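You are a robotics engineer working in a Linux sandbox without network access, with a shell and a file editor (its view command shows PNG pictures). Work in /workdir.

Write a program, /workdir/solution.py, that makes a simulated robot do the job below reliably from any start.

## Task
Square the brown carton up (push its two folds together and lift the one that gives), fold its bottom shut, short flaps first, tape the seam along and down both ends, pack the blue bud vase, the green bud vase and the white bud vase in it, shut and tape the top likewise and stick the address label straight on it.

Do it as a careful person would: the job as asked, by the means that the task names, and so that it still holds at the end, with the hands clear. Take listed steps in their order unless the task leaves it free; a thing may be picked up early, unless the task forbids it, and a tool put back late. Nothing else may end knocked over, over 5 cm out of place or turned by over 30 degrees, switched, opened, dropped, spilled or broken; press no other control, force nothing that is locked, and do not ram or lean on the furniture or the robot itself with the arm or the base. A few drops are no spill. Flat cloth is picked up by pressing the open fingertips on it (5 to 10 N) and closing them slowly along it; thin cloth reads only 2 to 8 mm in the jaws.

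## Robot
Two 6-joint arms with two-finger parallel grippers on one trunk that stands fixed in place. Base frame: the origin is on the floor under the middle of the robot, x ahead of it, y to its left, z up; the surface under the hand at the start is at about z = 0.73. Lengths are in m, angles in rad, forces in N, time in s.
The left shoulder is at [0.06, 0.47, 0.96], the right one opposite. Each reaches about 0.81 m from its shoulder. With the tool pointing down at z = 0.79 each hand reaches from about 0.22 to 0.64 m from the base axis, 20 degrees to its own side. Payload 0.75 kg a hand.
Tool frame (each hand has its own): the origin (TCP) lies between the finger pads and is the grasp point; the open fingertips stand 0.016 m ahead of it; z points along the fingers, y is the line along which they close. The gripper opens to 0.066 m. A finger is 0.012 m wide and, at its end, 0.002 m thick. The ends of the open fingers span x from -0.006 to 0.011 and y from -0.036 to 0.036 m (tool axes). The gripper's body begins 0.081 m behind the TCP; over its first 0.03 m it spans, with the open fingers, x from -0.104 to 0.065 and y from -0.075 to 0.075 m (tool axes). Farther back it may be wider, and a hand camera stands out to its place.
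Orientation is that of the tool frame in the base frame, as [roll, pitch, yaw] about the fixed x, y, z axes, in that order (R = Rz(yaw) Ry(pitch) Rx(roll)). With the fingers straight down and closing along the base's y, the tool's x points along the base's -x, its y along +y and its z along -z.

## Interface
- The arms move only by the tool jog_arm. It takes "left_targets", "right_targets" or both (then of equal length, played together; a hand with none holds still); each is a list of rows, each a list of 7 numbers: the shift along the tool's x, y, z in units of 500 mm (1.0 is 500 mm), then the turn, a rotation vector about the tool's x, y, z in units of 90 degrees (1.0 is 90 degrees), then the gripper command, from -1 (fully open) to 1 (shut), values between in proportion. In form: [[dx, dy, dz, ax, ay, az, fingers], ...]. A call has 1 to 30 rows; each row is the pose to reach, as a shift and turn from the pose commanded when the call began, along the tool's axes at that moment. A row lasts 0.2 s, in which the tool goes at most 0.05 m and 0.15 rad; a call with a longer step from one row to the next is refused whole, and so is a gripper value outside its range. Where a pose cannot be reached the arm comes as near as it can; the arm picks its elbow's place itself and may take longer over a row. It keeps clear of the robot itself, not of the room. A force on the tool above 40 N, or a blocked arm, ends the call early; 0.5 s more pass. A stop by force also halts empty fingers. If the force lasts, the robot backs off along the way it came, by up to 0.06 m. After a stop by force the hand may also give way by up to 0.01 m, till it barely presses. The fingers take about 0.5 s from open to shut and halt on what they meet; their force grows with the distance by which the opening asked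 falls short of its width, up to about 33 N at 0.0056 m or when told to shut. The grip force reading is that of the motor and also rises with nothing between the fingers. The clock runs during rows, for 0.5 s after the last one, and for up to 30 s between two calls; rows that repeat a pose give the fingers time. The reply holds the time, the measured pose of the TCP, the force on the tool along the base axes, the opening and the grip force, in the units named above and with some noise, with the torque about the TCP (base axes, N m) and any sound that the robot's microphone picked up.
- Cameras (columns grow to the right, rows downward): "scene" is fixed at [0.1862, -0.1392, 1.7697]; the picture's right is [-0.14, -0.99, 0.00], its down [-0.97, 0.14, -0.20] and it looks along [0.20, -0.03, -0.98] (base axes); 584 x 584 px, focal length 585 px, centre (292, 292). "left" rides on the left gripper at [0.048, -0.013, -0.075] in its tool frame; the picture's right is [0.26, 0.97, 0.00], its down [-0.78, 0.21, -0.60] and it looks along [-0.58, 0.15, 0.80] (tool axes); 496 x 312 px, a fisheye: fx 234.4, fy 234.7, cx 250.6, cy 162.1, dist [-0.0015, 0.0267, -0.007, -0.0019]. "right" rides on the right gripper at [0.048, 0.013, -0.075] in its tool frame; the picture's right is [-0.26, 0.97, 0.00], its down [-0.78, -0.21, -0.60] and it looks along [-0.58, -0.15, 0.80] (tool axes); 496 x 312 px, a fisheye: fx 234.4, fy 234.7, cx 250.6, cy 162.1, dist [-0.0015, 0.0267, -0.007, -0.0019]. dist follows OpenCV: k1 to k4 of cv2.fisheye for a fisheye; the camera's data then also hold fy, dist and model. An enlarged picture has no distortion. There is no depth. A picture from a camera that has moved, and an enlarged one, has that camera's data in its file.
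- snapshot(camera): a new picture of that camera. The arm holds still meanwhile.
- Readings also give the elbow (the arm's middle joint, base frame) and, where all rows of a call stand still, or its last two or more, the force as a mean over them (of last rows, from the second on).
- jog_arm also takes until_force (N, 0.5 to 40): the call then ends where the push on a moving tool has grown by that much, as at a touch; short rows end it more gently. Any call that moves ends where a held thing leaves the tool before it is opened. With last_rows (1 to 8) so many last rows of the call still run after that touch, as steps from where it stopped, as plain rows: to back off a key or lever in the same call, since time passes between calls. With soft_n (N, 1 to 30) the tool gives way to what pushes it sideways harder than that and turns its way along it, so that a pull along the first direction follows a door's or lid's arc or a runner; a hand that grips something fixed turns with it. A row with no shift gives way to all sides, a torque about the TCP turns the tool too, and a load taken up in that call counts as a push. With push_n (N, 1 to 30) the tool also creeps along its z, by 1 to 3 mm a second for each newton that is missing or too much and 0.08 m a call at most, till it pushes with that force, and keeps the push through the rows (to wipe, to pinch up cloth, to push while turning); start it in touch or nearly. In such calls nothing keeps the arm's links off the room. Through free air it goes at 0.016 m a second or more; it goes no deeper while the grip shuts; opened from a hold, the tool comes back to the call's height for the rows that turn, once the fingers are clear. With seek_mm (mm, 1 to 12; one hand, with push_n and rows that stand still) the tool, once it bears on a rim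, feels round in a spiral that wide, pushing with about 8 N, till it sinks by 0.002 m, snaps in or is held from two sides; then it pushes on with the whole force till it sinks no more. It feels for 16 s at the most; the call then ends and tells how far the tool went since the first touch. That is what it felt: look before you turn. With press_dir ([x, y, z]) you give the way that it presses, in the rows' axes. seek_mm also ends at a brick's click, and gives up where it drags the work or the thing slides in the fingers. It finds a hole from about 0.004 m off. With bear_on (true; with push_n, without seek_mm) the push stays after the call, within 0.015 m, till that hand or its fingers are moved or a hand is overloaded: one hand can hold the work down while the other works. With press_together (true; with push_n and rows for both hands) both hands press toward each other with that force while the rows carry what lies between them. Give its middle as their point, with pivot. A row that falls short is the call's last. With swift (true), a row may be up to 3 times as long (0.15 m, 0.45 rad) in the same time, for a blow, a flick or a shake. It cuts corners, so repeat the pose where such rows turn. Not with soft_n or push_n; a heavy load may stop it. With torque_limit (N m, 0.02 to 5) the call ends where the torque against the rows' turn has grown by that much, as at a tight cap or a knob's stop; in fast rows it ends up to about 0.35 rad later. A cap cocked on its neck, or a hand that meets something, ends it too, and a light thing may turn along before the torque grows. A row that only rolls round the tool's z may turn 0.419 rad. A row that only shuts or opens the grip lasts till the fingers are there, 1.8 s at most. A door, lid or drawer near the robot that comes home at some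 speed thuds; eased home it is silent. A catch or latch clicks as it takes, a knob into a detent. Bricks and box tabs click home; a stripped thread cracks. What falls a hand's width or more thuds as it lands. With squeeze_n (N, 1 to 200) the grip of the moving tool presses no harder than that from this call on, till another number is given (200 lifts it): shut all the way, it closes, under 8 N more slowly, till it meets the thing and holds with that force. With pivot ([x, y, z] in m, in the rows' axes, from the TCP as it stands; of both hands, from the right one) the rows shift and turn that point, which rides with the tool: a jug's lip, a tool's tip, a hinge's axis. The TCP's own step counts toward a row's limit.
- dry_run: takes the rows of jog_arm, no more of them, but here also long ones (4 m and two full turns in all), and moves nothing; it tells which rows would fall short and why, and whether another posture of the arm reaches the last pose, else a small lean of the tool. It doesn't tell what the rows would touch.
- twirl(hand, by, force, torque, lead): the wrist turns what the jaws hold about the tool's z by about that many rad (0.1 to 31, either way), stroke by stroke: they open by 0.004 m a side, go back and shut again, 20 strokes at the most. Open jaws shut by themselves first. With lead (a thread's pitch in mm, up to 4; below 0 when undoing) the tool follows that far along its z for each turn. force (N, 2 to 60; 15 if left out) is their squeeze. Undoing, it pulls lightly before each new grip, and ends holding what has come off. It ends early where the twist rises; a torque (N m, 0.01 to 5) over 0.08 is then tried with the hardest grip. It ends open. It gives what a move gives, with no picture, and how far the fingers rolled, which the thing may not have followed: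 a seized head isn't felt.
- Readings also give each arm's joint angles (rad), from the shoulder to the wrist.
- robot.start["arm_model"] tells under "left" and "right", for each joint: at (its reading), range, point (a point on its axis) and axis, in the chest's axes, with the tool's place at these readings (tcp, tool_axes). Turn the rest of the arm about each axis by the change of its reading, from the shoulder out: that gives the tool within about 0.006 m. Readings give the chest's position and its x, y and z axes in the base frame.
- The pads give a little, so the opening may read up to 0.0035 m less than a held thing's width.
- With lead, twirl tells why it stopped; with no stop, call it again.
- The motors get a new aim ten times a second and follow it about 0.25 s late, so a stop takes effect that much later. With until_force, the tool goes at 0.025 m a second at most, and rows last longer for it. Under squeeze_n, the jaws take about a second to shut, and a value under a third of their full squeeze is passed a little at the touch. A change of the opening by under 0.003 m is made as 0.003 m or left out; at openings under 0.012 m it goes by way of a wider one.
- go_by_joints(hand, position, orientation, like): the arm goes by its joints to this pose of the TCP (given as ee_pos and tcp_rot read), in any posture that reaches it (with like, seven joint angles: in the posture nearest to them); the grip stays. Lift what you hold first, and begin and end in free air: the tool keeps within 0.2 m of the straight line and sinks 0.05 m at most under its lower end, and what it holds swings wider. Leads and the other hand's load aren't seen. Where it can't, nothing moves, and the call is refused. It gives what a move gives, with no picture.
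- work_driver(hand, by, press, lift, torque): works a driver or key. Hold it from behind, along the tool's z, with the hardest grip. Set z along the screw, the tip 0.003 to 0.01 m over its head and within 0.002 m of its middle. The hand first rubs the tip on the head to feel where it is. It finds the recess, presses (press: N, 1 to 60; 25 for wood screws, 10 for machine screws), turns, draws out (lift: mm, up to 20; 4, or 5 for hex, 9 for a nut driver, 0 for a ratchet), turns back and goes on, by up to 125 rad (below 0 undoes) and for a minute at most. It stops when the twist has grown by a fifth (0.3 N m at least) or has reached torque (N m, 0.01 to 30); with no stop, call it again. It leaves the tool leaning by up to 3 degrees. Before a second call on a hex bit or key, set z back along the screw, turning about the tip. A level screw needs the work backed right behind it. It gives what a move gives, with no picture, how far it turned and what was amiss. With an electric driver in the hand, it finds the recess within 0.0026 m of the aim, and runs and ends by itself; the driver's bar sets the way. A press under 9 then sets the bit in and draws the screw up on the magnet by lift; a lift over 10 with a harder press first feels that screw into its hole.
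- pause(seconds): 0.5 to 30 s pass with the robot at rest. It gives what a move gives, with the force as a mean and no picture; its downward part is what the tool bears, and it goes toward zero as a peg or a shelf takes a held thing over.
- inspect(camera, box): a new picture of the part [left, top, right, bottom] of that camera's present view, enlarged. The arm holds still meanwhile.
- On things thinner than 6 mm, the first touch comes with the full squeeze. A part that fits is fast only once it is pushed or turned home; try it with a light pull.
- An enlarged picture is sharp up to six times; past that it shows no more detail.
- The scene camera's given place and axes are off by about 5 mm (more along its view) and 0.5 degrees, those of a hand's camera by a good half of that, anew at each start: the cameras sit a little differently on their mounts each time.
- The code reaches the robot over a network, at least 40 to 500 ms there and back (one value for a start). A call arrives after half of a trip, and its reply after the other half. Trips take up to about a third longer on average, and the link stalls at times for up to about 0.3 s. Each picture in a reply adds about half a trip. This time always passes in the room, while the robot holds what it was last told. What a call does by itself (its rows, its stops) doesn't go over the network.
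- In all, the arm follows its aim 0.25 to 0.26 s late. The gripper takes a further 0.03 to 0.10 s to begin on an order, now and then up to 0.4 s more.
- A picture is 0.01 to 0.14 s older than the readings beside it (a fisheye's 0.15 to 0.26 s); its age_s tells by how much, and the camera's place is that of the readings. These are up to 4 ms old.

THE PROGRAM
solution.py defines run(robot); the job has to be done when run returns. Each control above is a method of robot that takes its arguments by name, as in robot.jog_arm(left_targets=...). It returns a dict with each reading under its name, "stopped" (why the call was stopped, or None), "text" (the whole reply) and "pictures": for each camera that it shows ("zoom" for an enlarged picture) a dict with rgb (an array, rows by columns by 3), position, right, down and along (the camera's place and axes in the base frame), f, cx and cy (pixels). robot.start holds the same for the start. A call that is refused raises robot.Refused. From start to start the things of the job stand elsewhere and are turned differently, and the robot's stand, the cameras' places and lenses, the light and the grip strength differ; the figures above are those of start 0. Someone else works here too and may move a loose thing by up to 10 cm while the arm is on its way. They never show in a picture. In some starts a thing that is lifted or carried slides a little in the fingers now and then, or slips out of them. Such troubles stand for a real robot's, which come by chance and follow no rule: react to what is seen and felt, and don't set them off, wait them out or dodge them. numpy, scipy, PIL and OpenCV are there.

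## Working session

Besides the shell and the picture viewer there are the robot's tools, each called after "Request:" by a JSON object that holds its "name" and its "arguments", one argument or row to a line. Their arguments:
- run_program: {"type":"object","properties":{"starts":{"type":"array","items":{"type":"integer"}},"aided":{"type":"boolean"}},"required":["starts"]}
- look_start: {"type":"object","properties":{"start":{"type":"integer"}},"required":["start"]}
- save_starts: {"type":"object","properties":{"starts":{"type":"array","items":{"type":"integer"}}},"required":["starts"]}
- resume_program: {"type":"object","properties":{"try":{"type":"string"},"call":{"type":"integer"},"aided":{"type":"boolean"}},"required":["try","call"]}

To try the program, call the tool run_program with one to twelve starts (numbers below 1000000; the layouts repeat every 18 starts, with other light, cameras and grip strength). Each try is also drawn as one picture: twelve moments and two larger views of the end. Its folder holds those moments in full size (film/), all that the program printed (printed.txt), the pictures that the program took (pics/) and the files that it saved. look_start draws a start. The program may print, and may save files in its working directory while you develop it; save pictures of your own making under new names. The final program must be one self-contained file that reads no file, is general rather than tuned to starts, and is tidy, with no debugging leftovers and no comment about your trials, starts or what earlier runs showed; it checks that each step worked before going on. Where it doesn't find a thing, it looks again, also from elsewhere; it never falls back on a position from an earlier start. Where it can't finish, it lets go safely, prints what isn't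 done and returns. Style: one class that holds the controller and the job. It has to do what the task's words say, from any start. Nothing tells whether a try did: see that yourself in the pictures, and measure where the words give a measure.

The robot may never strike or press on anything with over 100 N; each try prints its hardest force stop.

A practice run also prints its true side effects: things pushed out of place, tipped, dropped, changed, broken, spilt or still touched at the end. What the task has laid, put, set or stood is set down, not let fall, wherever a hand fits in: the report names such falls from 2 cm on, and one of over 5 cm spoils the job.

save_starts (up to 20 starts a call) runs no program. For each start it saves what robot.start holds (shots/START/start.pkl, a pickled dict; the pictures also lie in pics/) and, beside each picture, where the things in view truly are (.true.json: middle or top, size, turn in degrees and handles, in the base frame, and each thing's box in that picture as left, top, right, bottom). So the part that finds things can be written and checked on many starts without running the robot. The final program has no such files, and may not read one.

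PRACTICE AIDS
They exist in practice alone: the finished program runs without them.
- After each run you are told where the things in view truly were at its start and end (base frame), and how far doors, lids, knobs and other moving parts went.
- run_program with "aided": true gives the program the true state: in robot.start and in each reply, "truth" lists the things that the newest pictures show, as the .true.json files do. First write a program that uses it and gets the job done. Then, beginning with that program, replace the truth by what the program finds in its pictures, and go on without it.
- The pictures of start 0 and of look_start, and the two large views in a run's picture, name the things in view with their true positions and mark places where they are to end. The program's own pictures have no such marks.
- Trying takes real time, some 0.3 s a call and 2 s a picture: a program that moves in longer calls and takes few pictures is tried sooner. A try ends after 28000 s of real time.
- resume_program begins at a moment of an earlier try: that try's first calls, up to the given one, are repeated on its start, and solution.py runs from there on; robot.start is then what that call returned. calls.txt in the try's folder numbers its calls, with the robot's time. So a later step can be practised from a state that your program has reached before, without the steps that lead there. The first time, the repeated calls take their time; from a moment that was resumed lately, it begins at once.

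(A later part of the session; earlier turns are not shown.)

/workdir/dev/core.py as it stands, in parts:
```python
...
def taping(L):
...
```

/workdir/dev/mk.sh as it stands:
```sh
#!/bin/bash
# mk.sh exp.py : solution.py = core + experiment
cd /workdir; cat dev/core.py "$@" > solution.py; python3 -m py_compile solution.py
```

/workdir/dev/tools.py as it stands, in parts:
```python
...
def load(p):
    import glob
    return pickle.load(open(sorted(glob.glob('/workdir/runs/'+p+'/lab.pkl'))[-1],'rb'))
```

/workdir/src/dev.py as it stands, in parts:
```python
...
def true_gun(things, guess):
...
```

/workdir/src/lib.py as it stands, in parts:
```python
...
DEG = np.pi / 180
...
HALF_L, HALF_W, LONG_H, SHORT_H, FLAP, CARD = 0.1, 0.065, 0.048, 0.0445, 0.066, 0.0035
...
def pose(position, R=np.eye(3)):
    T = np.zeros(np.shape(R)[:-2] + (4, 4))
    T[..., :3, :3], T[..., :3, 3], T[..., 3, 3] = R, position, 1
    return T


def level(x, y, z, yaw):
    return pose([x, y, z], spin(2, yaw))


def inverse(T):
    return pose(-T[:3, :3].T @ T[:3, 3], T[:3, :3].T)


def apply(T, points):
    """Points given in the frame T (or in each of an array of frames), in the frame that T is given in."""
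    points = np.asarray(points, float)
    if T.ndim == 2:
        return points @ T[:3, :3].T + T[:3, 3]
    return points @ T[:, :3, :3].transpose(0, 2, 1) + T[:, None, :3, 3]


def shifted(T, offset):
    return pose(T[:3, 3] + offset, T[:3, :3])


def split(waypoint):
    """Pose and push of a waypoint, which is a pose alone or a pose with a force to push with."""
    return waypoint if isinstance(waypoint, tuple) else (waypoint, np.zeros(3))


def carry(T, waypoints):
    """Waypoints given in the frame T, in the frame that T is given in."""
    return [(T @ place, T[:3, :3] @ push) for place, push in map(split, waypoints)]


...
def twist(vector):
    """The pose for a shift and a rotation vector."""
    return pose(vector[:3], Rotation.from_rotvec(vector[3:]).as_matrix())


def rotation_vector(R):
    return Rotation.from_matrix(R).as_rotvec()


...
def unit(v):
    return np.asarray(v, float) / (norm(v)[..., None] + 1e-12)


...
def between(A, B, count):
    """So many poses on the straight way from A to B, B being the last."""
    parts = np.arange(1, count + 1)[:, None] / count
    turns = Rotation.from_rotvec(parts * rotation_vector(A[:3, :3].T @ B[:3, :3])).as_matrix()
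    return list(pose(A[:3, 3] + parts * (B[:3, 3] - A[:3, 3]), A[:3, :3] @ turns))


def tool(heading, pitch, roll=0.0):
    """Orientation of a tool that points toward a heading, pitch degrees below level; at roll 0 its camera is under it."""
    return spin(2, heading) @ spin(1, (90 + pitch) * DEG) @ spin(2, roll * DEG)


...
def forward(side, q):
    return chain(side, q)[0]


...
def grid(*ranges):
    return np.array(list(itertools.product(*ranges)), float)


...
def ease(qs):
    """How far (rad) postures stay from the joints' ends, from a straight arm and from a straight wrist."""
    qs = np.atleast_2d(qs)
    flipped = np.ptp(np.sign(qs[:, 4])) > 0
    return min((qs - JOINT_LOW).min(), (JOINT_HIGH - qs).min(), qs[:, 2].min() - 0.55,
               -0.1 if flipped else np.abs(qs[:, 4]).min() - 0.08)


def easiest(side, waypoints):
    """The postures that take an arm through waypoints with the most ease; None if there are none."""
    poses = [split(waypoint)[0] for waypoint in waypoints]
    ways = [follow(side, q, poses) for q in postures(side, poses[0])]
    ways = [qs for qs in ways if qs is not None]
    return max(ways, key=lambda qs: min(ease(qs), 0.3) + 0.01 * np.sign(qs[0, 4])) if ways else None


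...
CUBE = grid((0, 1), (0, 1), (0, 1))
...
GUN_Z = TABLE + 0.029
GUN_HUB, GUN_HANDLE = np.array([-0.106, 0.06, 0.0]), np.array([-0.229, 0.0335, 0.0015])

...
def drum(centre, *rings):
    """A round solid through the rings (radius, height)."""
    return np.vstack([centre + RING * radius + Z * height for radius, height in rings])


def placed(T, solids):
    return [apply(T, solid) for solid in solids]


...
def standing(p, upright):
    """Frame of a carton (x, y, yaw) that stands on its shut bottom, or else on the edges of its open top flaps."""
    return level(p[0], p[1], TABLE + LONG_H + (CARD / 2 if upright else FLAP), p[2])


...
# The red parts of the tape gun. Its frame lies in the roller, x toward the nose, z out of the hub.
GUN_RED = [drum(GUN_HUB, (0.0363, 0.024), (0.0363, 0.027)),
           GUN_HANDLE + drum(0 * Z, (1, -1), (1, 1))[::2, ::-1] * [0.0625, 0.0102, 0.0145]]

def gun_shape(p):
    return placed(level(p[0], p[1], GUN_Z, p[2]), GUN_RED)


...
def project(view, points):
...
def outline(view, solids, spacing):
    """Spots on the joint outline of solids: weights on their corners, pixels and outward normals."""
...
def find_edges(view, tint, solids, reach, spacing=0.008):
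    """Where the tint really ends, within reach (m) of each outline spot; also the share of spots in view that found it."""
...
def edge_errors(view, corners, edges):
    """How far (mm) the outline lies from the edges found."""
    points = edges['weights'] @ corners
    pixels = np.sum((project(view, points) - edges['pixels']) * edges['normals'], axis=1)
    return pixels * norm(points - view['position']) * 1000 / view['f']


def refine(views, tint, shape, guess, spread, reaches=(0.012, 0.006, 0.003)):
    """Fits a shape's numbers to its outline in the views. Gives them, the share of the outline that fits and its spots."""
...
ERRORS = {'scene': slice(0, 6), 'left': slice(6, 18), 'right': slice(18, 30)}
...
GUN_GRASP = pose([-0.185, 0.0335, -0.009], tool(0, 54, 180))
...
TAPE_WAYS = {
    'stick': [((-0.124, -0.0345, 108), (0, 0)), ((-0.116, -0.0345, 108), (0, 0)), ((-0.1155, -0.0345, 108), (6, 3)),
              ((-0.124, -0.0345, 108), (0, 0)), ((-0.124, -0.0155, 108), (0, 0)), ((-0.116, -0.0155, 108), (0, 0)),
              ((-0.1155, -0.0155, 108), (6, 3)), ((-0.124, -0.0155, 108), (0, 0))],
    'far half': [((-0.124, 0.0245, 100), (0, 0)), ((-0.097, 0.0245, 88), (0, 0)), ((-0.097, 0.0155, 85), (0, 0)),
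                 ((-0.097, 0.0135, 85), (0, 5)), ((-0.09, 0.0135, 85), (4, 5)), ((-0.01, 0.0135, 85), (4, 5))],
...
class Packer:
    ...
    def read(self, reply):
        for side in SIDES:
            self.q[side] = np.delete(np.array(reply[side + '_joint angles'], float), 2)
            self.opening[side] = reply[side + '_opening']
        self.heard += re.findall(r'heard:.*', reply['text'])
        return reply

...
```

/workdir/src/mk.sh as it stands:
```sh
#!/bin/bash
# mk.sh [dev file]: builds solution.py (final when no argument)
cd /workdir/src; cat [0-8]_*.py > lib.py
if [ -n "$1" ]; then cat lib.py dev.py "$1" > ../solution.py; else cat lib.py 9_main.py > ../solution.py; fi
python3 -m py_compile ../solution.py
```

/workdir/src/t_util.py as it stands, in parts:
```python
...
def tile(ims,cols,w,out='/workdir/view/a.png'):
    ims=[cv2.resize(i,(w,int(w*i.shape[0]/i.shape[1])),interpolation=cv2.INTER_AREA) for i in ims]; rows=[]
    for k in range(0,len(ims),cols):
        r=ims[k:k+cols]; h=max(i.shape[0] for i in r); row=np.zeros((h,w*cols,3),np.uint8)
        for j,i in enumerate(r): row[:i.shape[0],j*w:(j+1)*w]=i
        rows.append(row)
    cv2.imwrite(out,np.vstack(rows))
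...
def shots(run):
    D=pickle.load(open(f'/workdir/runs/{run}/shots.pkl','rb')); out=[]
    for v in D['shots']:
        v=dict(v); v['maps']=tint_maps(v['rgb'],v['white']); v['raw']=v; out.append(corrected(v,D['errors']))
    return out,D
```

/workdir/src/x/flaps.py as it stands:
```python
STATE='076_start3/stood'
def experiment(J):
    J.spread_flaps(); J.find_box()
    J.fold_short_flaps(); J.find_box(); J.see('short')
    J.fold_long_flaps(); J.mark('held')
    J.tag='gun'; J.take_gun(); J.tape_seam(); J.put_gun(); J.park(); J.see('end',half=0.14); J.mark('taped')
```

View /workdir/view/a.png

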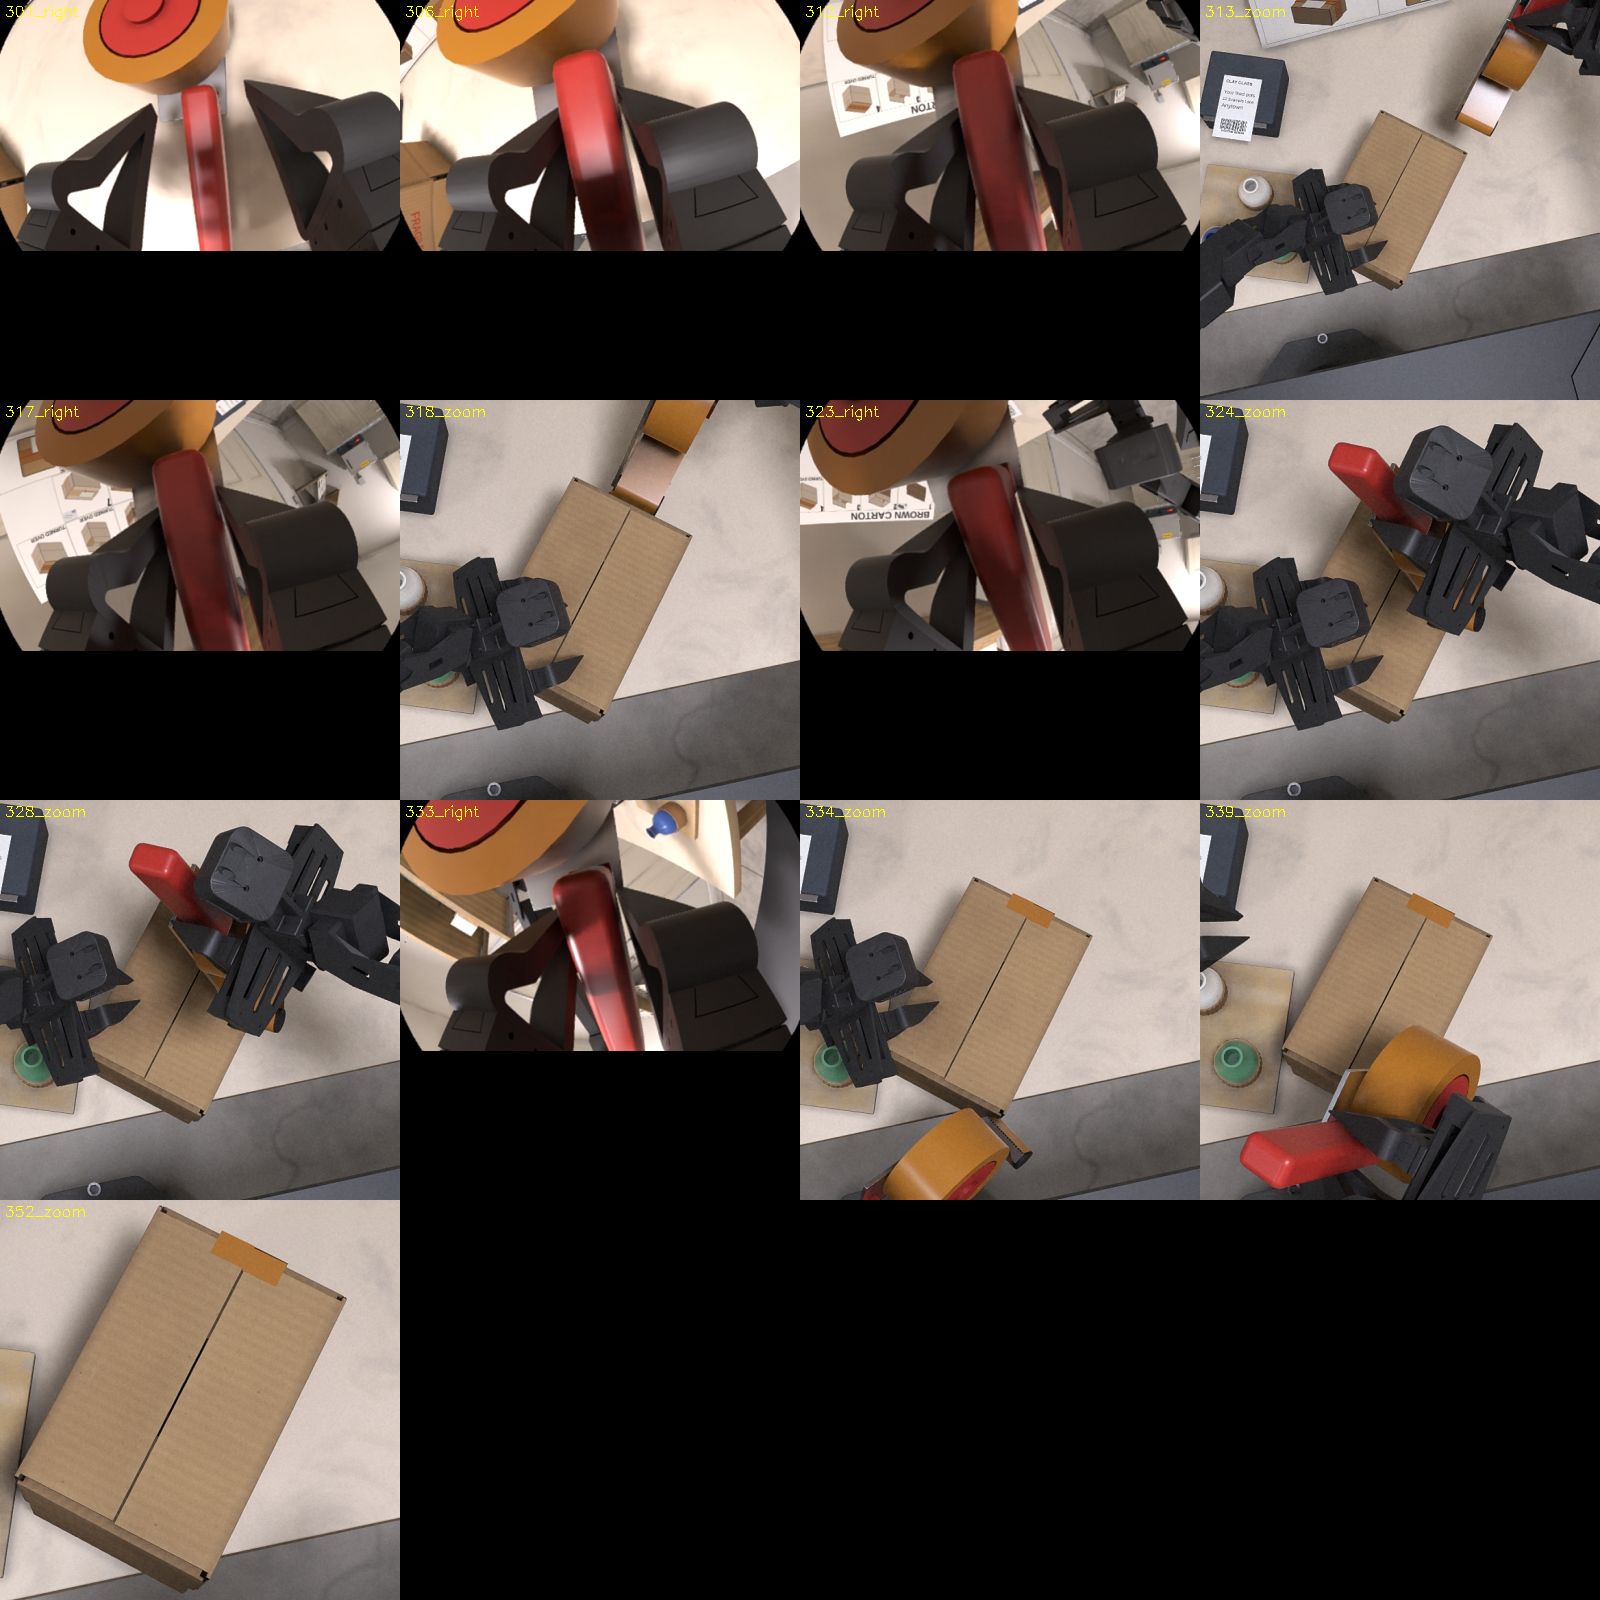

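```bash
cd /workdir/src; cat > t12.py <<'E'
from t_util import *
S,D=shots('079_start3')
st=pickle.load(open('/workdir/runs/079_start3/held.pkl','rb'))
fr=standing(st['box'],False); print(st['box'][:3], st['errors'][18:24]/DEG)
e=D['errors'][ERRORS['right']][:6]
for s,how,q,o,F,tag,m in D['log']:
    if s=='right' and m: 
        T=forward(s,q+e); G=forward(s,o[0]+e)
        print(how,tag,q,o[0]-q,apply(inverse(fr),(T@inverse(GUN_GRASP))[:3,3])-LONG_H*Z,np.round(fr[:3,:3].T@F[:3]),np.round(fr[:3,:3].T@F[3:],1))
W=[w for n in TAPE_WAYS for w in taping(n,GUN_GRASP)]
print(easiest('right',carry(fr,W)))
E
python3 t12.py; grep -n "def tape_run" -A32 ../dev/core.py | cut -c1-220
```

```text
[ 0.392 -0.183  2.469] [-0.043 -0.165  0.14  -0.343 -2.012 -2.734]
jog gun [-0.393  0.068  2.356  1.03   0.251  1.923] [ 0.002 -0.01   0.004 -0.023  0.004  0.017] [-0.455  0.214 -0.015] [ -1.  -3. -10.] [ 0.4  0.  -0.2]
jog gun [-0.035  0.045  1.613  0.92   1.143 -1.068] [ 0.    -0.01   0.003  0.003  0.003  0.004] [-0.132  0.06   0.046] [ -1.  -3. -11.] [-0.1  0.2 -0.3]
jog gun [ 0.019  0.311  1.545  1.072  1.059 -1.147] [ 0.002  0.007  0.004 -0.017 -0.005  0.007] [-0.13  -0.004 -0.023] [-2.  1.  2.] [ 0.1 -0.1  0.4]
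jog gun [ 0.031  0.298  1.538  1.031  1.072 -1.077] [-0.001 -0.008  0.003  0.005 -0.007 -0.021] [-0.12   0.001 -0.017] [12. 10. -6.] [-0.2  0.1 -0.3]
jog stuck [ 0.595 -0.122  1.864  0.361  0.627 -0.515] [-0.01  -0.007 -0.011 -0.008 -0.007 -0.004] [-0.001  0.004  0.006] [ -6. -13.   2.] [ 0.3 -0.3  0.2]
jog aside [ 1.672  0.386  1.901 -1.461  1.264  1.14 ] [ 0.014 -0.016 -0.013 -0.003 -0.015 -0.021] [ 0.104  0.007 -0.051] [-1. -0.  0.] [-0.  -0.7  0.3]
jog down [ 1.721  0.215  1.628 -1.206  1.257  0.862] [-0.002 -0.008 -0.008  0.011 -0.003 -0.006] [0.187 0.    0.034] [  1.  -3. -12.] [-0.3 -0.3  0.2]
jog down [ 1.328 -0.272  1.904 -0.792  0.848  0.648] [-0.009 -0.008  0.005  0.013  0.    -0.013] [0.123 0.027 0.06 ] [  5. -11.   0.] [ 0.   0.  -0.2]
jog taped [ 1.319 -0.421  1.908 -0.782  0.838  0.639] [ 0.    -0.009  0.001  0.003  0.01  -0.004] [0.121 0.029 0.116] [ 2. -8.  0.] [-0.  -0.2 -0. ]
jog taped [-0.393 -0.278  2.358  1.018  0.246  1.946] [ 0.002 -0.014  0.002 -0.011  0.009 -0.006] [-0.45   0.219  0.183] [-0.  2. -0.] [ 0.1 -0.4  0.3]
jog taped [-0.393  0.056  2.363  1.014  0.253  1.929] [ 0.002  0.002 -0.003 -0.007  0.002  0.011] [-0.452  0.214 -0.013] [-0. -0. -0.] [ 0.3 -0.2 -0.1]
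jog taped [-0.391  0.328  2.395  2.307  0.305  0.593] [ 0.    -0.    -0.002  0.043 -0.011 -0.024] [-0.448  0.206 -0.093] [ 0. -2.  2.] [ 0.6 -0.4 -0.1]
jog taped [-0.391  0.473  2.374  2.616  0.408  0.274] [ 0.     0.006  0.004 -0.005 -0.006  0.021] [-0.455  0.209 -0.126] [5. 2. 5.] [ 0.3 -0.2  0. ]
[[ 0.029  0.305  1.583  1.06   1.001 -1.204]
 [ 0.042  0.286  1.611  1.066  0.987 -1.207]
 [ 0.042  0.285  1.613  1.066  0.986 -1.207]
 [ 0.029  0.305  1.583  1.06   1.001 -1.204]
 [ 0.029  0.287  1.544  1.03   1.03  -1.146]
 [ 0.042  0.268  1.573  1.034  1.015 -1.148]
 [ 0.042  0.266  1.574  1.035  1.014 -1.148]
 [ 0.029  0.287  1.544  1.03   1.03  -1.146]
 [ 0.093  0.154  1.546  0.907  0.979 -1.066]
 [ 0.283 -0.032  1.735  0.721  0.74  -1.001]
 [ 0.321 -0.057  1.792  0.691  0.665 -1.011]
 [ 0.321 -0.056  1.797  0.697  0.66  -1.018]
 [ 0.343 -0.062  1.8    0.666  0.654 -0.979]
 [ 0.584 -0.132  1.856  0.347  0.585 -0.566]
 [ 0.711 -0.165  1.89   0.14   0.544 -0.339]
 [ 1.052 -0.173  1.93  -0.607  0.59   0.337]
 [ 1.412 -0.067  1.937 -1.139  0.859  0.805]
 [ 1.486 -0.019  1.907 -1.203  0.953  0.825]
 [ 1.631  0.143  1.847 -1.321  1.129  0.894]
 [ 1.685  0.289  1.851 -1.415  1.212  0.971]
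 [ 1.674  0.277  1.869 -1.423  1.202  0.977]
 [ 1.673  0.276  1.87  -1.424  1.201  0.977]
 [ 1.685  0.367  1.89  -1.47   1.214  1.071]
 [ 1.702  0.384  1.86  -1.456  1.228  1.06 ]
 [ 1.719  0.204  1.622 -1.201  1.219  0.809]]
417:def tape_run(L,F,W,V,g,look):
418-    t=F[:3,0]; psi=np.arctan2(t[1],t[0])
419-    for z in(-0.031,-0.012):
420-        L.go(right=[g(-0.124,z,108),g(-0.116,z,108),g(-0.1155,z,108,6,-3)],step=0.005); look(-0.1,0.12); L.go(right=g(-0.124,z,108),step=0.01)
421-    L.go(right=[g(-0.124,0.028,100),g(-0.097,0.028,88),g(-0.097,0.019,85),g(-0.097,0.017,85,0,-5)],step=0.008); look(-0.1,0.12)
422-    L.go(right=[g(-0.09,0.017,85,4,-5),g(0.0,0.017,80,4,-5)],step=0.008); look(0)
423-    T=L.goal('left'); RL=tool(psi+130*D2R,38*D2R,0); P=W(0.03,-0.05,0.005)
424-    L.go(left=[shifted(T,Z*0.01),shifted(T,Z*0.025+V(0.01,0,0)),shifted(T,Z*0.025+V(0.02,-0.07,0)),tp(P+Z*0.02,RL)],grips=dict(left=-0.2)); look(0)
425-    L.go(left=[tp(P,RL),(tp(P,RL),-Z*14)],step=0.01); rep(L)
426-    L.go(right=[g(0.095,0.017,55,4,-5)],step=0.008); look(0.05)
427-    L.go(right=[g(0.1,0.024,50),g(0.122,0.018,40),g(0.122,-0.008,32),g(0.116,-0.008,32),g(0.1155,-0.008,32,-6,-3)],step=0.006); look(0.08,0.1)
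428-    L.go(right=[g(0.1155,-0.04,30,-6,-5)],step=0.005); look(0.08,0.1)
429-    L.go(right=[g(0.125,-0.04,30),g(0.19,0.04,45)],step=0.012); look(0.08,0.1)
430-    L.go(left=[tp(P+Z*0.02,RL),tp(P+Z*0.08+V(0,-0.1,0),RL)]); look(0)
431-def put_gun(L,F,W,V,g,look):
432-    t=F[:3,0]; psi=np.arctan2(t[1],t[0]); H=L.mem['H']; G=L.mem['home']; T=G@H; yaw=np.arctan2(G[1,0],G[0,0]); p=T[:3,3]+[0.04,0,0.3]
433-    L.go(right=[g(0.12,0.06,70,y=0.03),g(-0.05,0.03,90,y=0.14)]+[pose(p,tool(a,90*D2R,np.pi)) for a in np.linspace(psi+np.pi/2,yaw,5)]+[shifted(T,Z*0.12)])
434-    L.air(right=shifted(T,Z*0.03)); L.snap('right'); gunrep(L,tag='over')
435-    L.go(right=T,step=0.005); L.snap('right'); gunrep(L,tag='down')
436-    L.load['right']=None; L.go(right=T); L.fingers('right',-0.6); L.go(right=shifted(T,Z*0.12)); L.snap('right'); print([o for o in L.things if 'gun' in o['name']])
437-def flip2(L,N=10):
438-    F=top_frame(see(L)); R0=F[:3,:3]; n=R0[:,1]; c=F[:3,3].copy(); psi=np.arctan2(R0[1,0],R0[0,0])
439-    RL=tool(psi+118*D2R,40*D2R,0)
440-    def both(f,h,o=0,force=0):
441-        R=R0@ry(f*np.pi); b=np.interp(f,[0,0.5,1],[40,-20,-40])*D2R; p=np.r_[c[:2],h]
442-        Rr=frame(-n*np.cos(b)-R[:,2]*np.sin(b),y=-R[:,0])
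443-        return (tp(p-n*(0.0685+o),RL),n*force),(tipped(p+n*(0.0685+o+0.002),Rr),-n*force)
444-    def go(steps,**k): P=[both(*a) for a in steps]; return L.go(left=[p[0] for p in P],right=[p[1] for p in P],**k)
445-    l,r=both(0,0.834,0.04)
446-    L.swing(left=shifted(l[0],Z*0.05),right=shifted(r[0],Z*0.1),grips=dict(left=1,right=0.45),near=dict(right=np.array([0.1,0.5,2.4,2,1,0.5])))
447-    l,r=both(0,0.834,0.012); L.air(left=l[0],right=r[0]); rep(L); print(L.q['right'])
448-    go([(0,0.834,0),(0,0.834,0,N)],step=0.004); rep(L); see(L)
449-    go([(0,0.86,0,N),(0.08,0.892,0,N)],step=0.012); rep(L); see(L)
```

```bash
cd /workdir/src; cat > t13.py <<'E'
from t_util import *
exec(open('dev.py').read().split('class Spy')[0])
S,D=shots(sys.argv[1]); st=pickle.load(open(f'/workdir/runs/{sys.argv[1]}/held.pkl','rb'))
print('gun est',st['gun'][:2],st['gun'][2]/DEG); e=D['errors'][ERRORS['right']][:6]
ims=[]
for k,v in enumerate(S):
    if v['camera']!='right' or v['tag'] not in('gun','stuck','half','aside'): continue
    T=forward('right',v['q']+e); G0=T@inverse(GUN_GRASP)
    if not ims: G0=level(*st['gun'][:2],GUN_Z,st['gun'][2])
    Gt=true_gun(v['truth'],G0)
    def shape(p): return placed(G0@GUN_GRASP@twist(p)@inverse(GUN_GRASP),GUN_RED)
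    p,share,hits=refine([v],'red',shape,np.zeros(6),[0.01,0.002,0.005,0.03,0.15,0.03],(0.015,0.008,0.004,0.002))
    G=G0@GUN_GRASP@twist(p)@inverse(GUN_GRASP)
    for nm,A in(('fit',inverse(G0)@G),('true',inverse(G0)@Gt)): print(k,nm,np.round(rotation_vector(A[:3,:3])/DEG,1),np.round(A[:3,3]*1000,1),end=' ')
    print('world diff',(G[:3,3]-Gt[:3,3])*1000,share,hits)
    im=np.ascontiguousarray(v['rgb'][:,:,::-1])
    for u in outline(v,shape(p),0.003)[1]: cv2.circle(im,(int(u[0]),int(u[1])),1,(255,255,0),-1)
    for u in project(v,apply(G,drum(GUN_HUB,(0.054,-0.024),(0.054,0.024)))): cv2.circle(im,(int(u[0]),int(u[1])),2,(0,255,0),-1)
    ims.append(im)
tile(ims,3,496)
E
python3 t13.py 079_start3
```

```text
gun est [ 0.609 -0.643] -8.256646241194744
21 fit [ 0.8  2.7 -1.4] [-1.7 -0.8 -5.9] 21 true [ 0.   0.  -1.8] [-8.8 -2.7 -0. ] world diff [ 7.336  0.858 -5.857] 0.9322033898305084 55
22 fit [-0.9  6.6  1.2] [  3.9   5.4 -16.2] 22 true [0.1 2.8 0.2] [-3.7  1.1 -7.6] world diff [ 7.844  3.677 -8.573] 0.9069767441860465 39
23 fit [-0.7  5.4  1. ] [  5.3   5.  -13.3] 23 true [0.6 2.6 0.3] [ 4.8 -4.5 -3.2] world diff [13.484  2.129 -2.177] 0.8604651162790697 37
25 fit [-1.4  4.6  1.9] [  6.3   7.6 -10.3] 25 true [-0.8  2.5  1.5] [ 7.5 -1.1 -2.3] world diff [11.733  0.849 -1.836] 0.9534883720930233 41
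27 fit [ -3.1 -11.    4.3] [ 0.3 17.6 39.1] 27 true [ -4.6 -17.7   1.4] [-7.1  0.7 62.4] world diff [27.685  7.136 -8.25 ] 0.8333333333333334 40
30 fit [ -0.1 -18.5  -0.2] [-9.6  0.3 59.3] 30 true [ -1.4 -21.4  -0.6] [-17.8  -7.8  73.4] world diff [17.66   3.547  2.981] 0.6078431372549019 31
```

View /workdir/view/a.png

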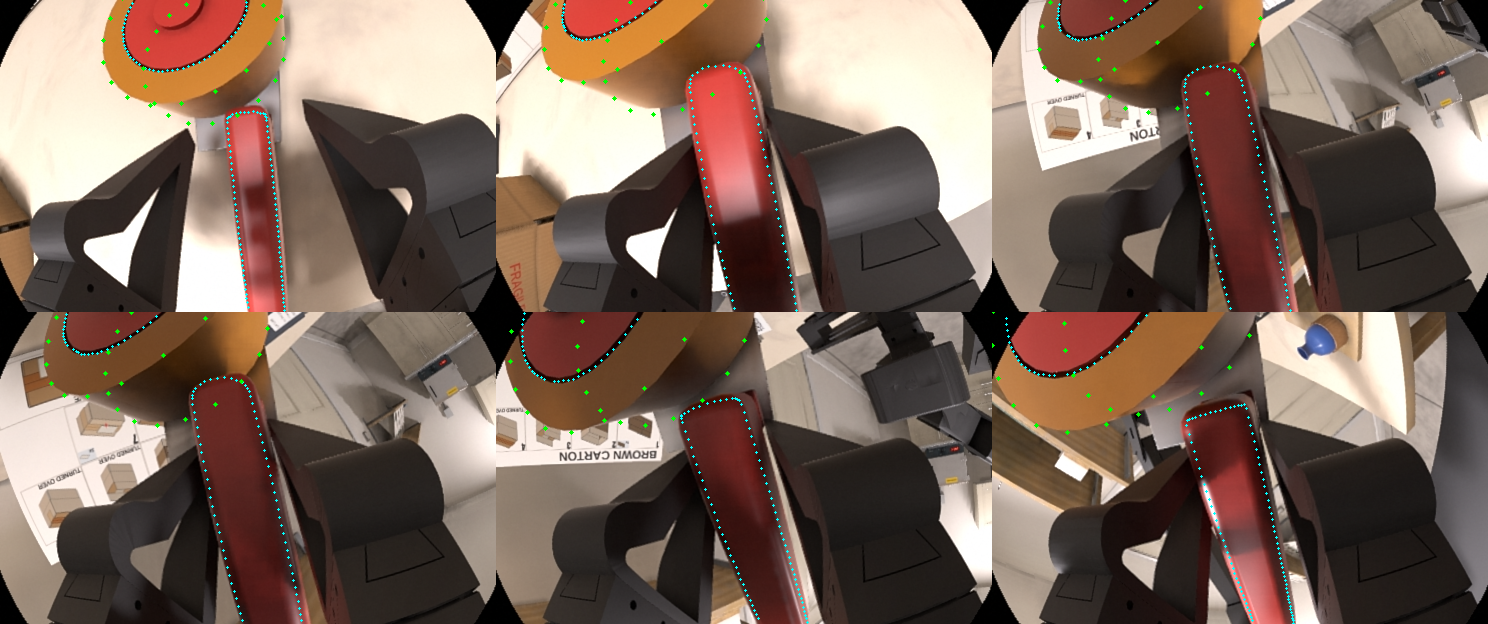

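```bash
cd /workdir/src; cat > t14.py <<'E'
from t_util import *
exec(open('dev.py').read().split('class Spy')[0])
S,D=shots('079_start3'); st=pickle.load(open('/workdir/runs/079_start3/held.pkl','rb')); e=D['errors'][ERRORS['right']][:6]
BALL=unit(grid((0.05,0.6,1),(0.05,0.6,1),(0.05,0.6,1)))
def model(m):
    hx,w,h,r,cx,cy,cz,hr,hz,hy=m
    handle=np.vstack([np.array([cx,cy,cz])+s*(np.array([hx,w,h])-r+r*np.array([[1,0,0],[0,1,0],[0,0,1],[.707,.707,0],[.707,0,.707],[0,.707,.707]])) for s in 2*CUBE-1])
    return [drum(GUN_HUB+[0,hy,0],(hr,0.024),(hr,hz)),handle]
m0=np.array([0.0625,0.0115,0.016,0.006,-0.229,0.0335,0.0015,0.0363,0.027,0])
V=[S[k] for k in(21,22,23,25,27,30)]
G=[]
for k,v in enumerate(V):
    G0=forward('right',v['q']+e)@inverse(GUN_GRASP) if k else level(*st['gun'][:2],GUN_Z,st['gun'][2])
    G.append(true_gun(v['truth'],G0))
def poses(x): return [shifted(G[k]@twist(np.r_[0,0,0,0,0,0]),x[10:13]+x[13+6*k:16+6*k])@pose([-.185,0.0335,0])@twist(np.r_[0,0,0,x[16+6*k:19+6*k]])@pose([.185,-0.0335,0]) for k in range(6)]
x0=np.r_[m0,0.007,0.001,0,np.zeros(36)]
sp=np.r_[0.0001,0.003,0.003,0.003,0.004,0.002,0.003,0.002,0.003,0.0001, 0.01,0.01,0.001, np.tile([0.002]*3+[0.012]*3,6)]
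sp[13+2]=0.0007; sp[16:18]=0.004
x=x0.copy()
for reach in(0.012,0.008,0.004,0.002,0.002):
    E=[find_edges(v,'red',placed(T,model(x[:10])),reach,0.004) for v,T in zip(V,poses(x))]
    def f(x): return np.concatenate([3*edge_errors(v,np.vstack(placed(T,model(x[:10]))),ed) for v,T,ed in zip(V,poses(x),E)]+[(x-x0)/sp])
    r=least_squares(f,x,x_scale=sp,loss='soft_l1'); x=r.x; print(reach,r.cost,np.std(r.fun[:-len(x)])/3)
print(x[:13]*1000); print(np.c_[x[13:].reshape(6,6)[:,:3]*1000,x[13:].reshape(6,6)[:,3:]/DEG])
ims=[]
for v,T in zip(V,poses(x)):
    im=np.ascontiguousarray(v['rgb'][:,:,::-1])
    for u in outline(v,placed(T,model(x[:10])),0.003)[1]: cv2.circle(im,(int(u[0]),int(u[1])),1,(255,255,0),-1)
    ims.append(im)
tile(ims,3,496)
print([t for t in V[0]['truth'] if 'gun' in t['name']])
E
python3 t14.py
```

```text
0.012 883.3324185198985 1.5117823558809202
0.008 196.21902847474195 0.6360528081594914
0.004 0.0 nan
0.002 183.81610701289804 0.5700812013610328
0.002 147.92384897703545 0.4379292127502849
[  62.499    9.027   11.47     4.076 -223.792   34.496    6.01    35.852   24.633   -0.001    3.32    -2.37     3.915]
[[ 1.807  0.277  1.568  0.162 -0.53   0.062]
 [ 0.403  1.163 -1.175 -0.155 -0.877 -0.367]
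 [ 0.596 -0.493 -0.041 -0.116 -0.652 -0.522]
 [ 0.678 -1.781  0.784  1.39   0.281  0.071]
 [-2.167 -0.864  0.304 -0.824  0.391  0.475]
 [-2.754  1.49  -1.754 -0.156  0.413 -0.77 ]]
[{'name': 'red tape gun', 'centre': [0.47, -0.57, 0.759], 'size': [0.307, 0.125, 0.058], 'yaw': -10.0, 'tilt': 0, 'foot_top_z': [0.73, 0.788], 'handles': [[0.375, -0.571, 0.759]]}]
numpy/_core/_methods.py:222: RuntimeWarning: Degrees of freedom <= 0 for slice
  ret = _var(a, axis=axis, dtype=dtype, out=out, ddof=ddof,
numpy/_core/_methods.py:180: RuntimeWarning: invalid value encountered in divide
  arrmean = um.true_divide(arrmean, div, out=arrmean,
numpy/_core/_methods.py:214: RuntimeWarning: invalid value encountered in scalar divide
  ret = ret.dtype.type(ret / rcount)
```

```bash
cd /workdir/src; sed -i 's/x=r.x; print(reach,r.cost,np.std(r.fun\[:-len(x)\])\/3)/x=r.x; print(reach,r.cost,[len(ed["pixels"]) for ed in E],[ed["seen"] for ed in E],x[:13]*1000)/' t14.py; python3 t14.py 2>&1 | head -6
```

```text
0.012 883.3324185198985 [101, 67, 68, 74, 83, 83] [101, 72, 75, 78, 86, 88] [  62.272    4.325    3.722    3.373 -190.811   49.421   17.479   14.761   24.477   -0.004  -31.844  -19.094   43.758]
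0.008 196.21902847474195 [44, 28, 26, 28, 42, 38] [44, 29, 28, 29, 42, 38] [  62.499   10.532   36.77    61.264 -180.487   31.82    42.872   34.413   24.183    0.005   -0.261   -2.863    7.427]
0.004 0.0 [0, 0, 0, 0, 0, 0] [44, 0, 0, 0, 0, 0] [  62.5   11.5   16.     6.  -229.    33.5    1.5   36.3   27.     0.     7.     1.    -0. ]
0.002 183.81610701289804 [79, 62, 44, 44, 42, 31] [101, 72, 75, 78, 86, 88] [  62.494    9.282   14.154    6.431 -223.936   34.777    5.73    35.446   23.884   -0.002    1.569   -2.733    5.198]
0.002 147.92384897703545 [93, 62, 59, 59, 51, 35] [93, 69, 69, 69, 74, 74] [  62.499    9.027   11.47     4.076 -223.792   34.496    6.01    35.852   24.633   -0.001    3.32    -2.37     3.915]
[  62.499    9.027   11.47     4.076 -223.792   34.496    6.01    35.852   24.633   -0.001    3.32    -2.37     3.915]
```

```bash
cd /workdir/src; python3 - <<'E'
s=open('t14.py').read()
s=s.replace('3*edge_errors(v,np.vstack(placed(T,model(x[:10]))),ed)',"0.3*np.sum((project(v,ed['weights']@np.vstack(placed(T,model(x[:10]))))-ed['pixels'])*ed['normals'],axis=1)")
s=s.replace("for reach in(0.012,0.008,0.004,0.002,0.002)","for reach in(0.008,0.005,0.004,0.002,0.002)").replace("x0=np.r_[m0,0.007,0.001,0,","x0=np.r_[m0,0.005,-0.001,0,")
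open('t14.py','w').write(s)
E
python3 t14.py 2>&1 | head -12
```

```text
0.008 162.76365040065875 [100, 68, 69, 70, 75, 74] [100, 73, 75, 74, 86, 84] [  62.497    9.658   11.908    5.91  -225.972   32.764    4.485   36.89    24.701    0.018    8.221   -1.39     0.278]
0.005 137.44102839142818 [96, 67, 62, 69, 86, 71] [96, 72, 71, 72, 86, 82] [  62.5      9.804    8.228    4.031 -225.286   32.661    5.771   36.915   24.392    0.019    8.133   -1.464    0.478]
0.004 121.12725693322945 [98, 62, 60, 68, 86, 69] [98, 68, 67, 70, 89, 83] [  62.499   10.197    6.452    6.037 -224.887   32.417    8.205   37.014   24.404    0.02     8.286   -1.547    0.46 ]
0.002 95.26573093422166 [93, 62, 61, 67, 80, 62] [93, 69, 69, 69, 84, 77] [  62.502    9.864    6.174    4.056 -225.133   32.666    7.494   36.926   24.57     0.019    8.264   -1.5      0.575]
0.002 90.01978132168952 [94, 57, 56, 65, 77, 63] [94, 64, 63, 67, 83, 80] [  62.502   10.258    7.575    8.68  -224.78    32.746    9.467   36.969   24.516    0.018    7.918   -1.652    0.742]
[  62.502   10.258    7.575    8.68  -224.78    32.746    9.467   36.969   24.516    0.018    7.918   -1.652    0.742]
[[ 0.776  1.497  0.436  0.04  -0.022 -0.019]
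 [-0.435  2.517  0.723 -0.144  0.441 -0.217]
 [-1.028 -0.765 -1.367 -0.096  0.163 -0.476]
 [-0.011 -0.685 -1.493 -0.066 -1.671 -1.46 ]
 [ 0.76  -1.237 -0.855 -0.275 -2.954 -2.528]
 [ 0.028 -0.383  4.068 -0.128 -0.704 -2.197]]
```

View /workdir/view/a.png

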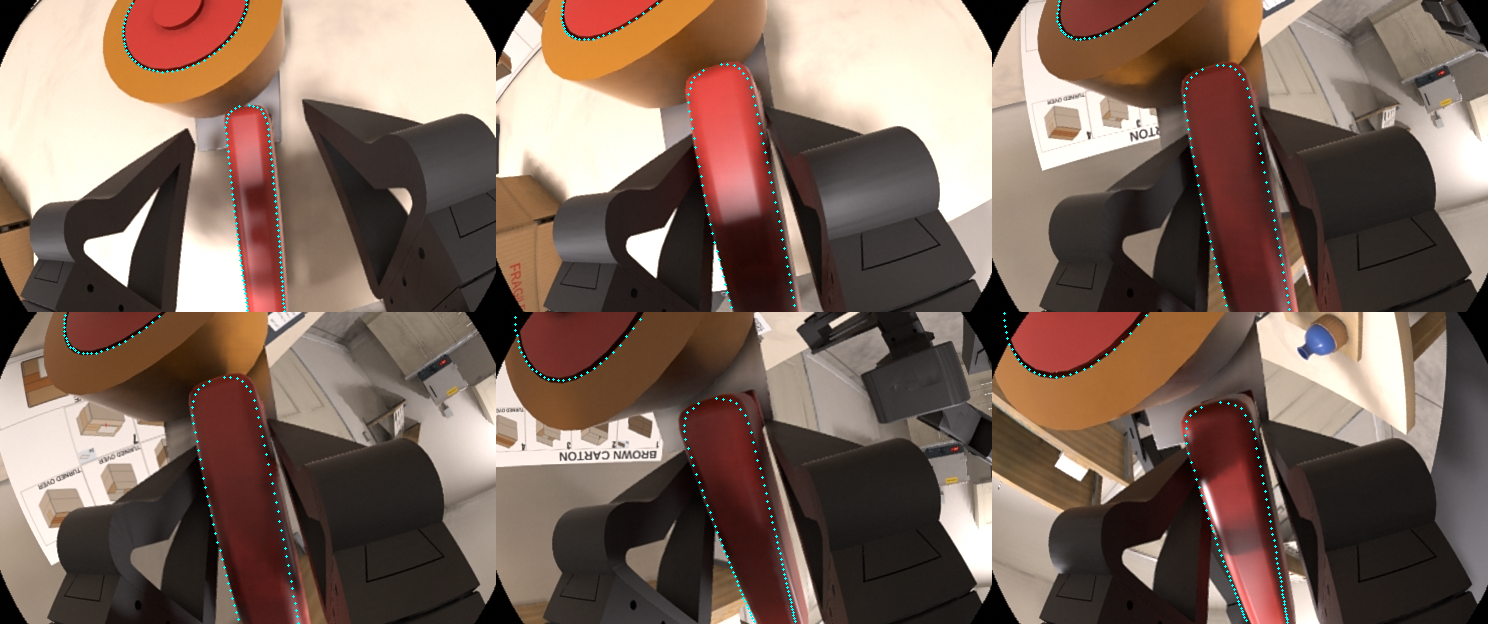

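```bash
cd /workdir/src; python3 - <<'E'
s=open('2_models.py').read()
a=s.index('GUN_RED = ['); b=s.index('def gun_shape')
s=s[:a]+'''GUN_RED = [drum(GUN_HUB, (0.037, 0.0235), (0.037, 0.0245)),
           np.vstack([GUN_HANDLE + octant * ([0.0575, 0.0035, 0.01] + 0.007 * unit(CUBE[1:7])) for octant in 2 * CUBE - 1])]


'''+s[b:]
s=s.replace("np.array([-0.229, 0.0335, 0.0015])","np.array([-0.227, 0.033, 0.0])")
open('2_models.py','w').write(s)
E
./mk.sh x/flaps.py; python3 t13.py 079_start3; cat > t15.py <<'E'
from t_util import *
import lib
for pitch in (54,50):
  g=pose([-0.185,0.0335,-0.009],tool(0,pitch,180))
  for up in(False,True):
    for site in([0.4,-0.19,147],[0.385,-0.18,139],[0.42,-0.22,150],[0.38,-0.24,155],[0.43,-0.17,140]):
        fr=standing([*site[:2],site[2]*DEG],up)
        W=[]
        for n in TAPE_WAYS:
            for (x,h,d),_ in TAPE_WAYS[n]:
                nose=-np.cos(d*DEG)*X-np.sin(d*DEG)*Z; W.append(fr@pose([x,0,LONG_H+h],np.column_stack([nose,np.cross(Y,nose),Y]))@g)
        W=[T for a,b in zip(W,W[1:]) for T in between(a,b,4)]
        qs=easiest('right',W); print(pitch,up,site,'ease %.2f'%ease(qs),'minq5 %.2f'%np.abs(qs[:,4]).min(),qs.min(0),qs.max(0))
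E
python3 t15.py
```

```text
gun est [ 0.609 -0.643] -8.256646241194744
21 fit [ 1.7 -2.1 -1.7] [ 1.8 -0.5  2.2] 21 true [ 0.   0.  -1.8] [-8.8 -2.7 -0. ] world diff [10.811  0.672  2.249] 1.0 63
22 fit [-0.   0.2 -0.1] [ 6.7  2.8 -2. ] 22 true [0.1 2.8 0.2] [-3.7  1.1 -7.6] world diff [10.462  0.938  5.598] 0.8888888888888888 40
23 fit [ 0.1  0.3 -0.2] [ 6.6  1.6 -0.9] 23 true [0.6 2.6 0.3] [ 4.8 -4.5 -3.2] world diff [ 2.998 -5.399 -2.781] 0.8888888888888888 40
25 fit [-0.6  0.8  1. ] [ 6.5  4.1 -0.1] 25 true [-0.8  2.5  1.5] [ 7.5 -1.1 -2.3] world diff [ 2.743 -5.01  -0.699] 0.8297872340425532 39
27 fit [ -0.6 -21.1   0.9] [-7.   8.8 59.8] 27 true [ -4.6 -17.7   1.4] [-7.1  0.7 62.4] world diff [ 7.959 -2.901  0.232] 0.6779661016949152 40
30 fit [  1.6 -19.4  -2.4] [-13.2  -5.8  61.9] 30 true [ -1.4 -21.4  -0.6] [-17.8  -7.8  73.4] world diff [11.351  5.541 -0.586] 0.72 36
54 False [0.4, -0.19, 147] ease 0.32 minq5 0.40 [ 0.035 -0.28   1.368 -1.552  0.401 -1.2  ] [1.741 0.417 2.086 1.035 1.164 1.146]
54 False [0.385, -0.18, 139] ease 0.36 minq5 0.44 [ 0.027 -0.245  1.532 -1.433  0.435 -1.214] [1.716 0.433 2.012 1.084 1.266 1.039]
54 False [0.42, -0.22, 150] ease 0.29 minq5 0.37 [-0.014 -0.349  1.167 -1.65   0.37  -1.308] [1.717 0.535 2.274 1.007 1.264 1.227]
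54 False [0.38, -0.24, 155] ease 0.32 minq5 0.40 [-0.028 -0.538  1.28  -1.594  0.395 -1.426] [1.91  0.47  2.438 1.015 1.324 1.276]
54 False [0.43, -0.17, 140] ease 0.34 minq5 0.42 [ 0.049 -0.126  1.383 -1.502  0.424 -1.124] [1.616 0.433 1.904 1.034 1.17  1.027]
54 True [0.4, -0.19, 147] ease 0.10 minq5 0.18 [ 0.035 -0.207  1.488 -1.639  0.181 -1.452] [1.741 0.491 2.234 1.126 1.165 1.359]
54 True [0.385, -0.18, 139] ease 0.13 minq5 0.21 [ 0.027 -0.178  1.656 -1.49   0.211 -1.438] [1.716 0.572 2.17  1.224 1.245 1.214]
54 True [0.42, -0.22, 150] ease 0.06 minq5 0.14 [-0.014 -0.269  1.299 -1.763  0.143 -1.537] [1.717 0.598 2.338 1.072 1.167 1.478]
54 True [0.38, -0.24, 155] ease 0.08 minq5 0.16 [-0.028 -0.454  1.404 -1.706  0.159 -1.649] [1.91  0.539 2.5   1.08  1.228 1.562]
54 True [0.43, -0.17, 140] ease 0.13 minq5 0.21 [ 0.049 -0.062  1.503 -1.576  0.208 -1.324] [1.616 0.572 2.054 1.152 1.162 1.209]
50 False [0.4, -0.19, 147] ease 0.43 minq5 0.51 [ 0.046 -0.259  1.299 -1.466  0.507 -1.119] [1.741 0.435 2.031 0.945 1.201 1.08 ]
50 False [0.385, -0.18, 139] ease 0.46 minq5 0.54 [ 0.037 -0.223  1.458 -1.359  0.54  -1.118] [1.713 0.457 1.954 0.979 1.33  0.98 ]
50 False [0.42, -0.22, 150] ease 0.40 minq5 0.48 [-0.002 -0.328  1.09  -1.553  0.476 -1.201] [1.72  0.557 2.222 0.926 1.317 1.155]
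50 False [0.38, -0.24, 155] ease 0.42 minq5 0.50 [-0.015 -0.514  1.214 -1.504  0.496 -1.327] [1.908 0.486 2.388 0.936 1.366 1.211]
50 False [0.43, -0.17, 140] ease 0.45 minq5 0.53 [ 0.058 -0.105  1.312 -1.42   0.533 -1.033] [1.616 0.457 1.844 0.935 1.227 0.96 ]
50 True [0.4, -0.19, 147] ease 0.21 minq5 0.29 [ 0.046 -0.194  1.43  -1.544  0.288 -1.29 ] [1.741 0.501 2.183 1.024 1.186 1.284]
50 True [0.385, -0.18, 139] ease 0.24 minq5 0.32 [ 0.037 -0.165  1.589 -1.407  0.319 -1.323] [1.713 0.589 2.117 1.102 1.279 1.148]
50 True [0.42, -0.22, 150] ease 0.17 minq5 0.25 [-0.002 -0.258  1.236 -1.658  0.249 -1.402] [1.72  0.611 2.289 0.981 1.205 1.398]
50 True [0.38, -0.24, 155] ease 0.19 minq5 0.27 [-0.015 -0.441  1.35  -1.608  0.271 -1.529] [1.908 0.547 2.451 0.983 1.257 1.485]
50 True [0.43, -0.17, 140] ease 0.24 minq5 0.32 [ 0.058 -0.049  1.442 -1.485  0.318 -1.216] [1.616 0.589 2.001 1.037 1.195 1.135]
```

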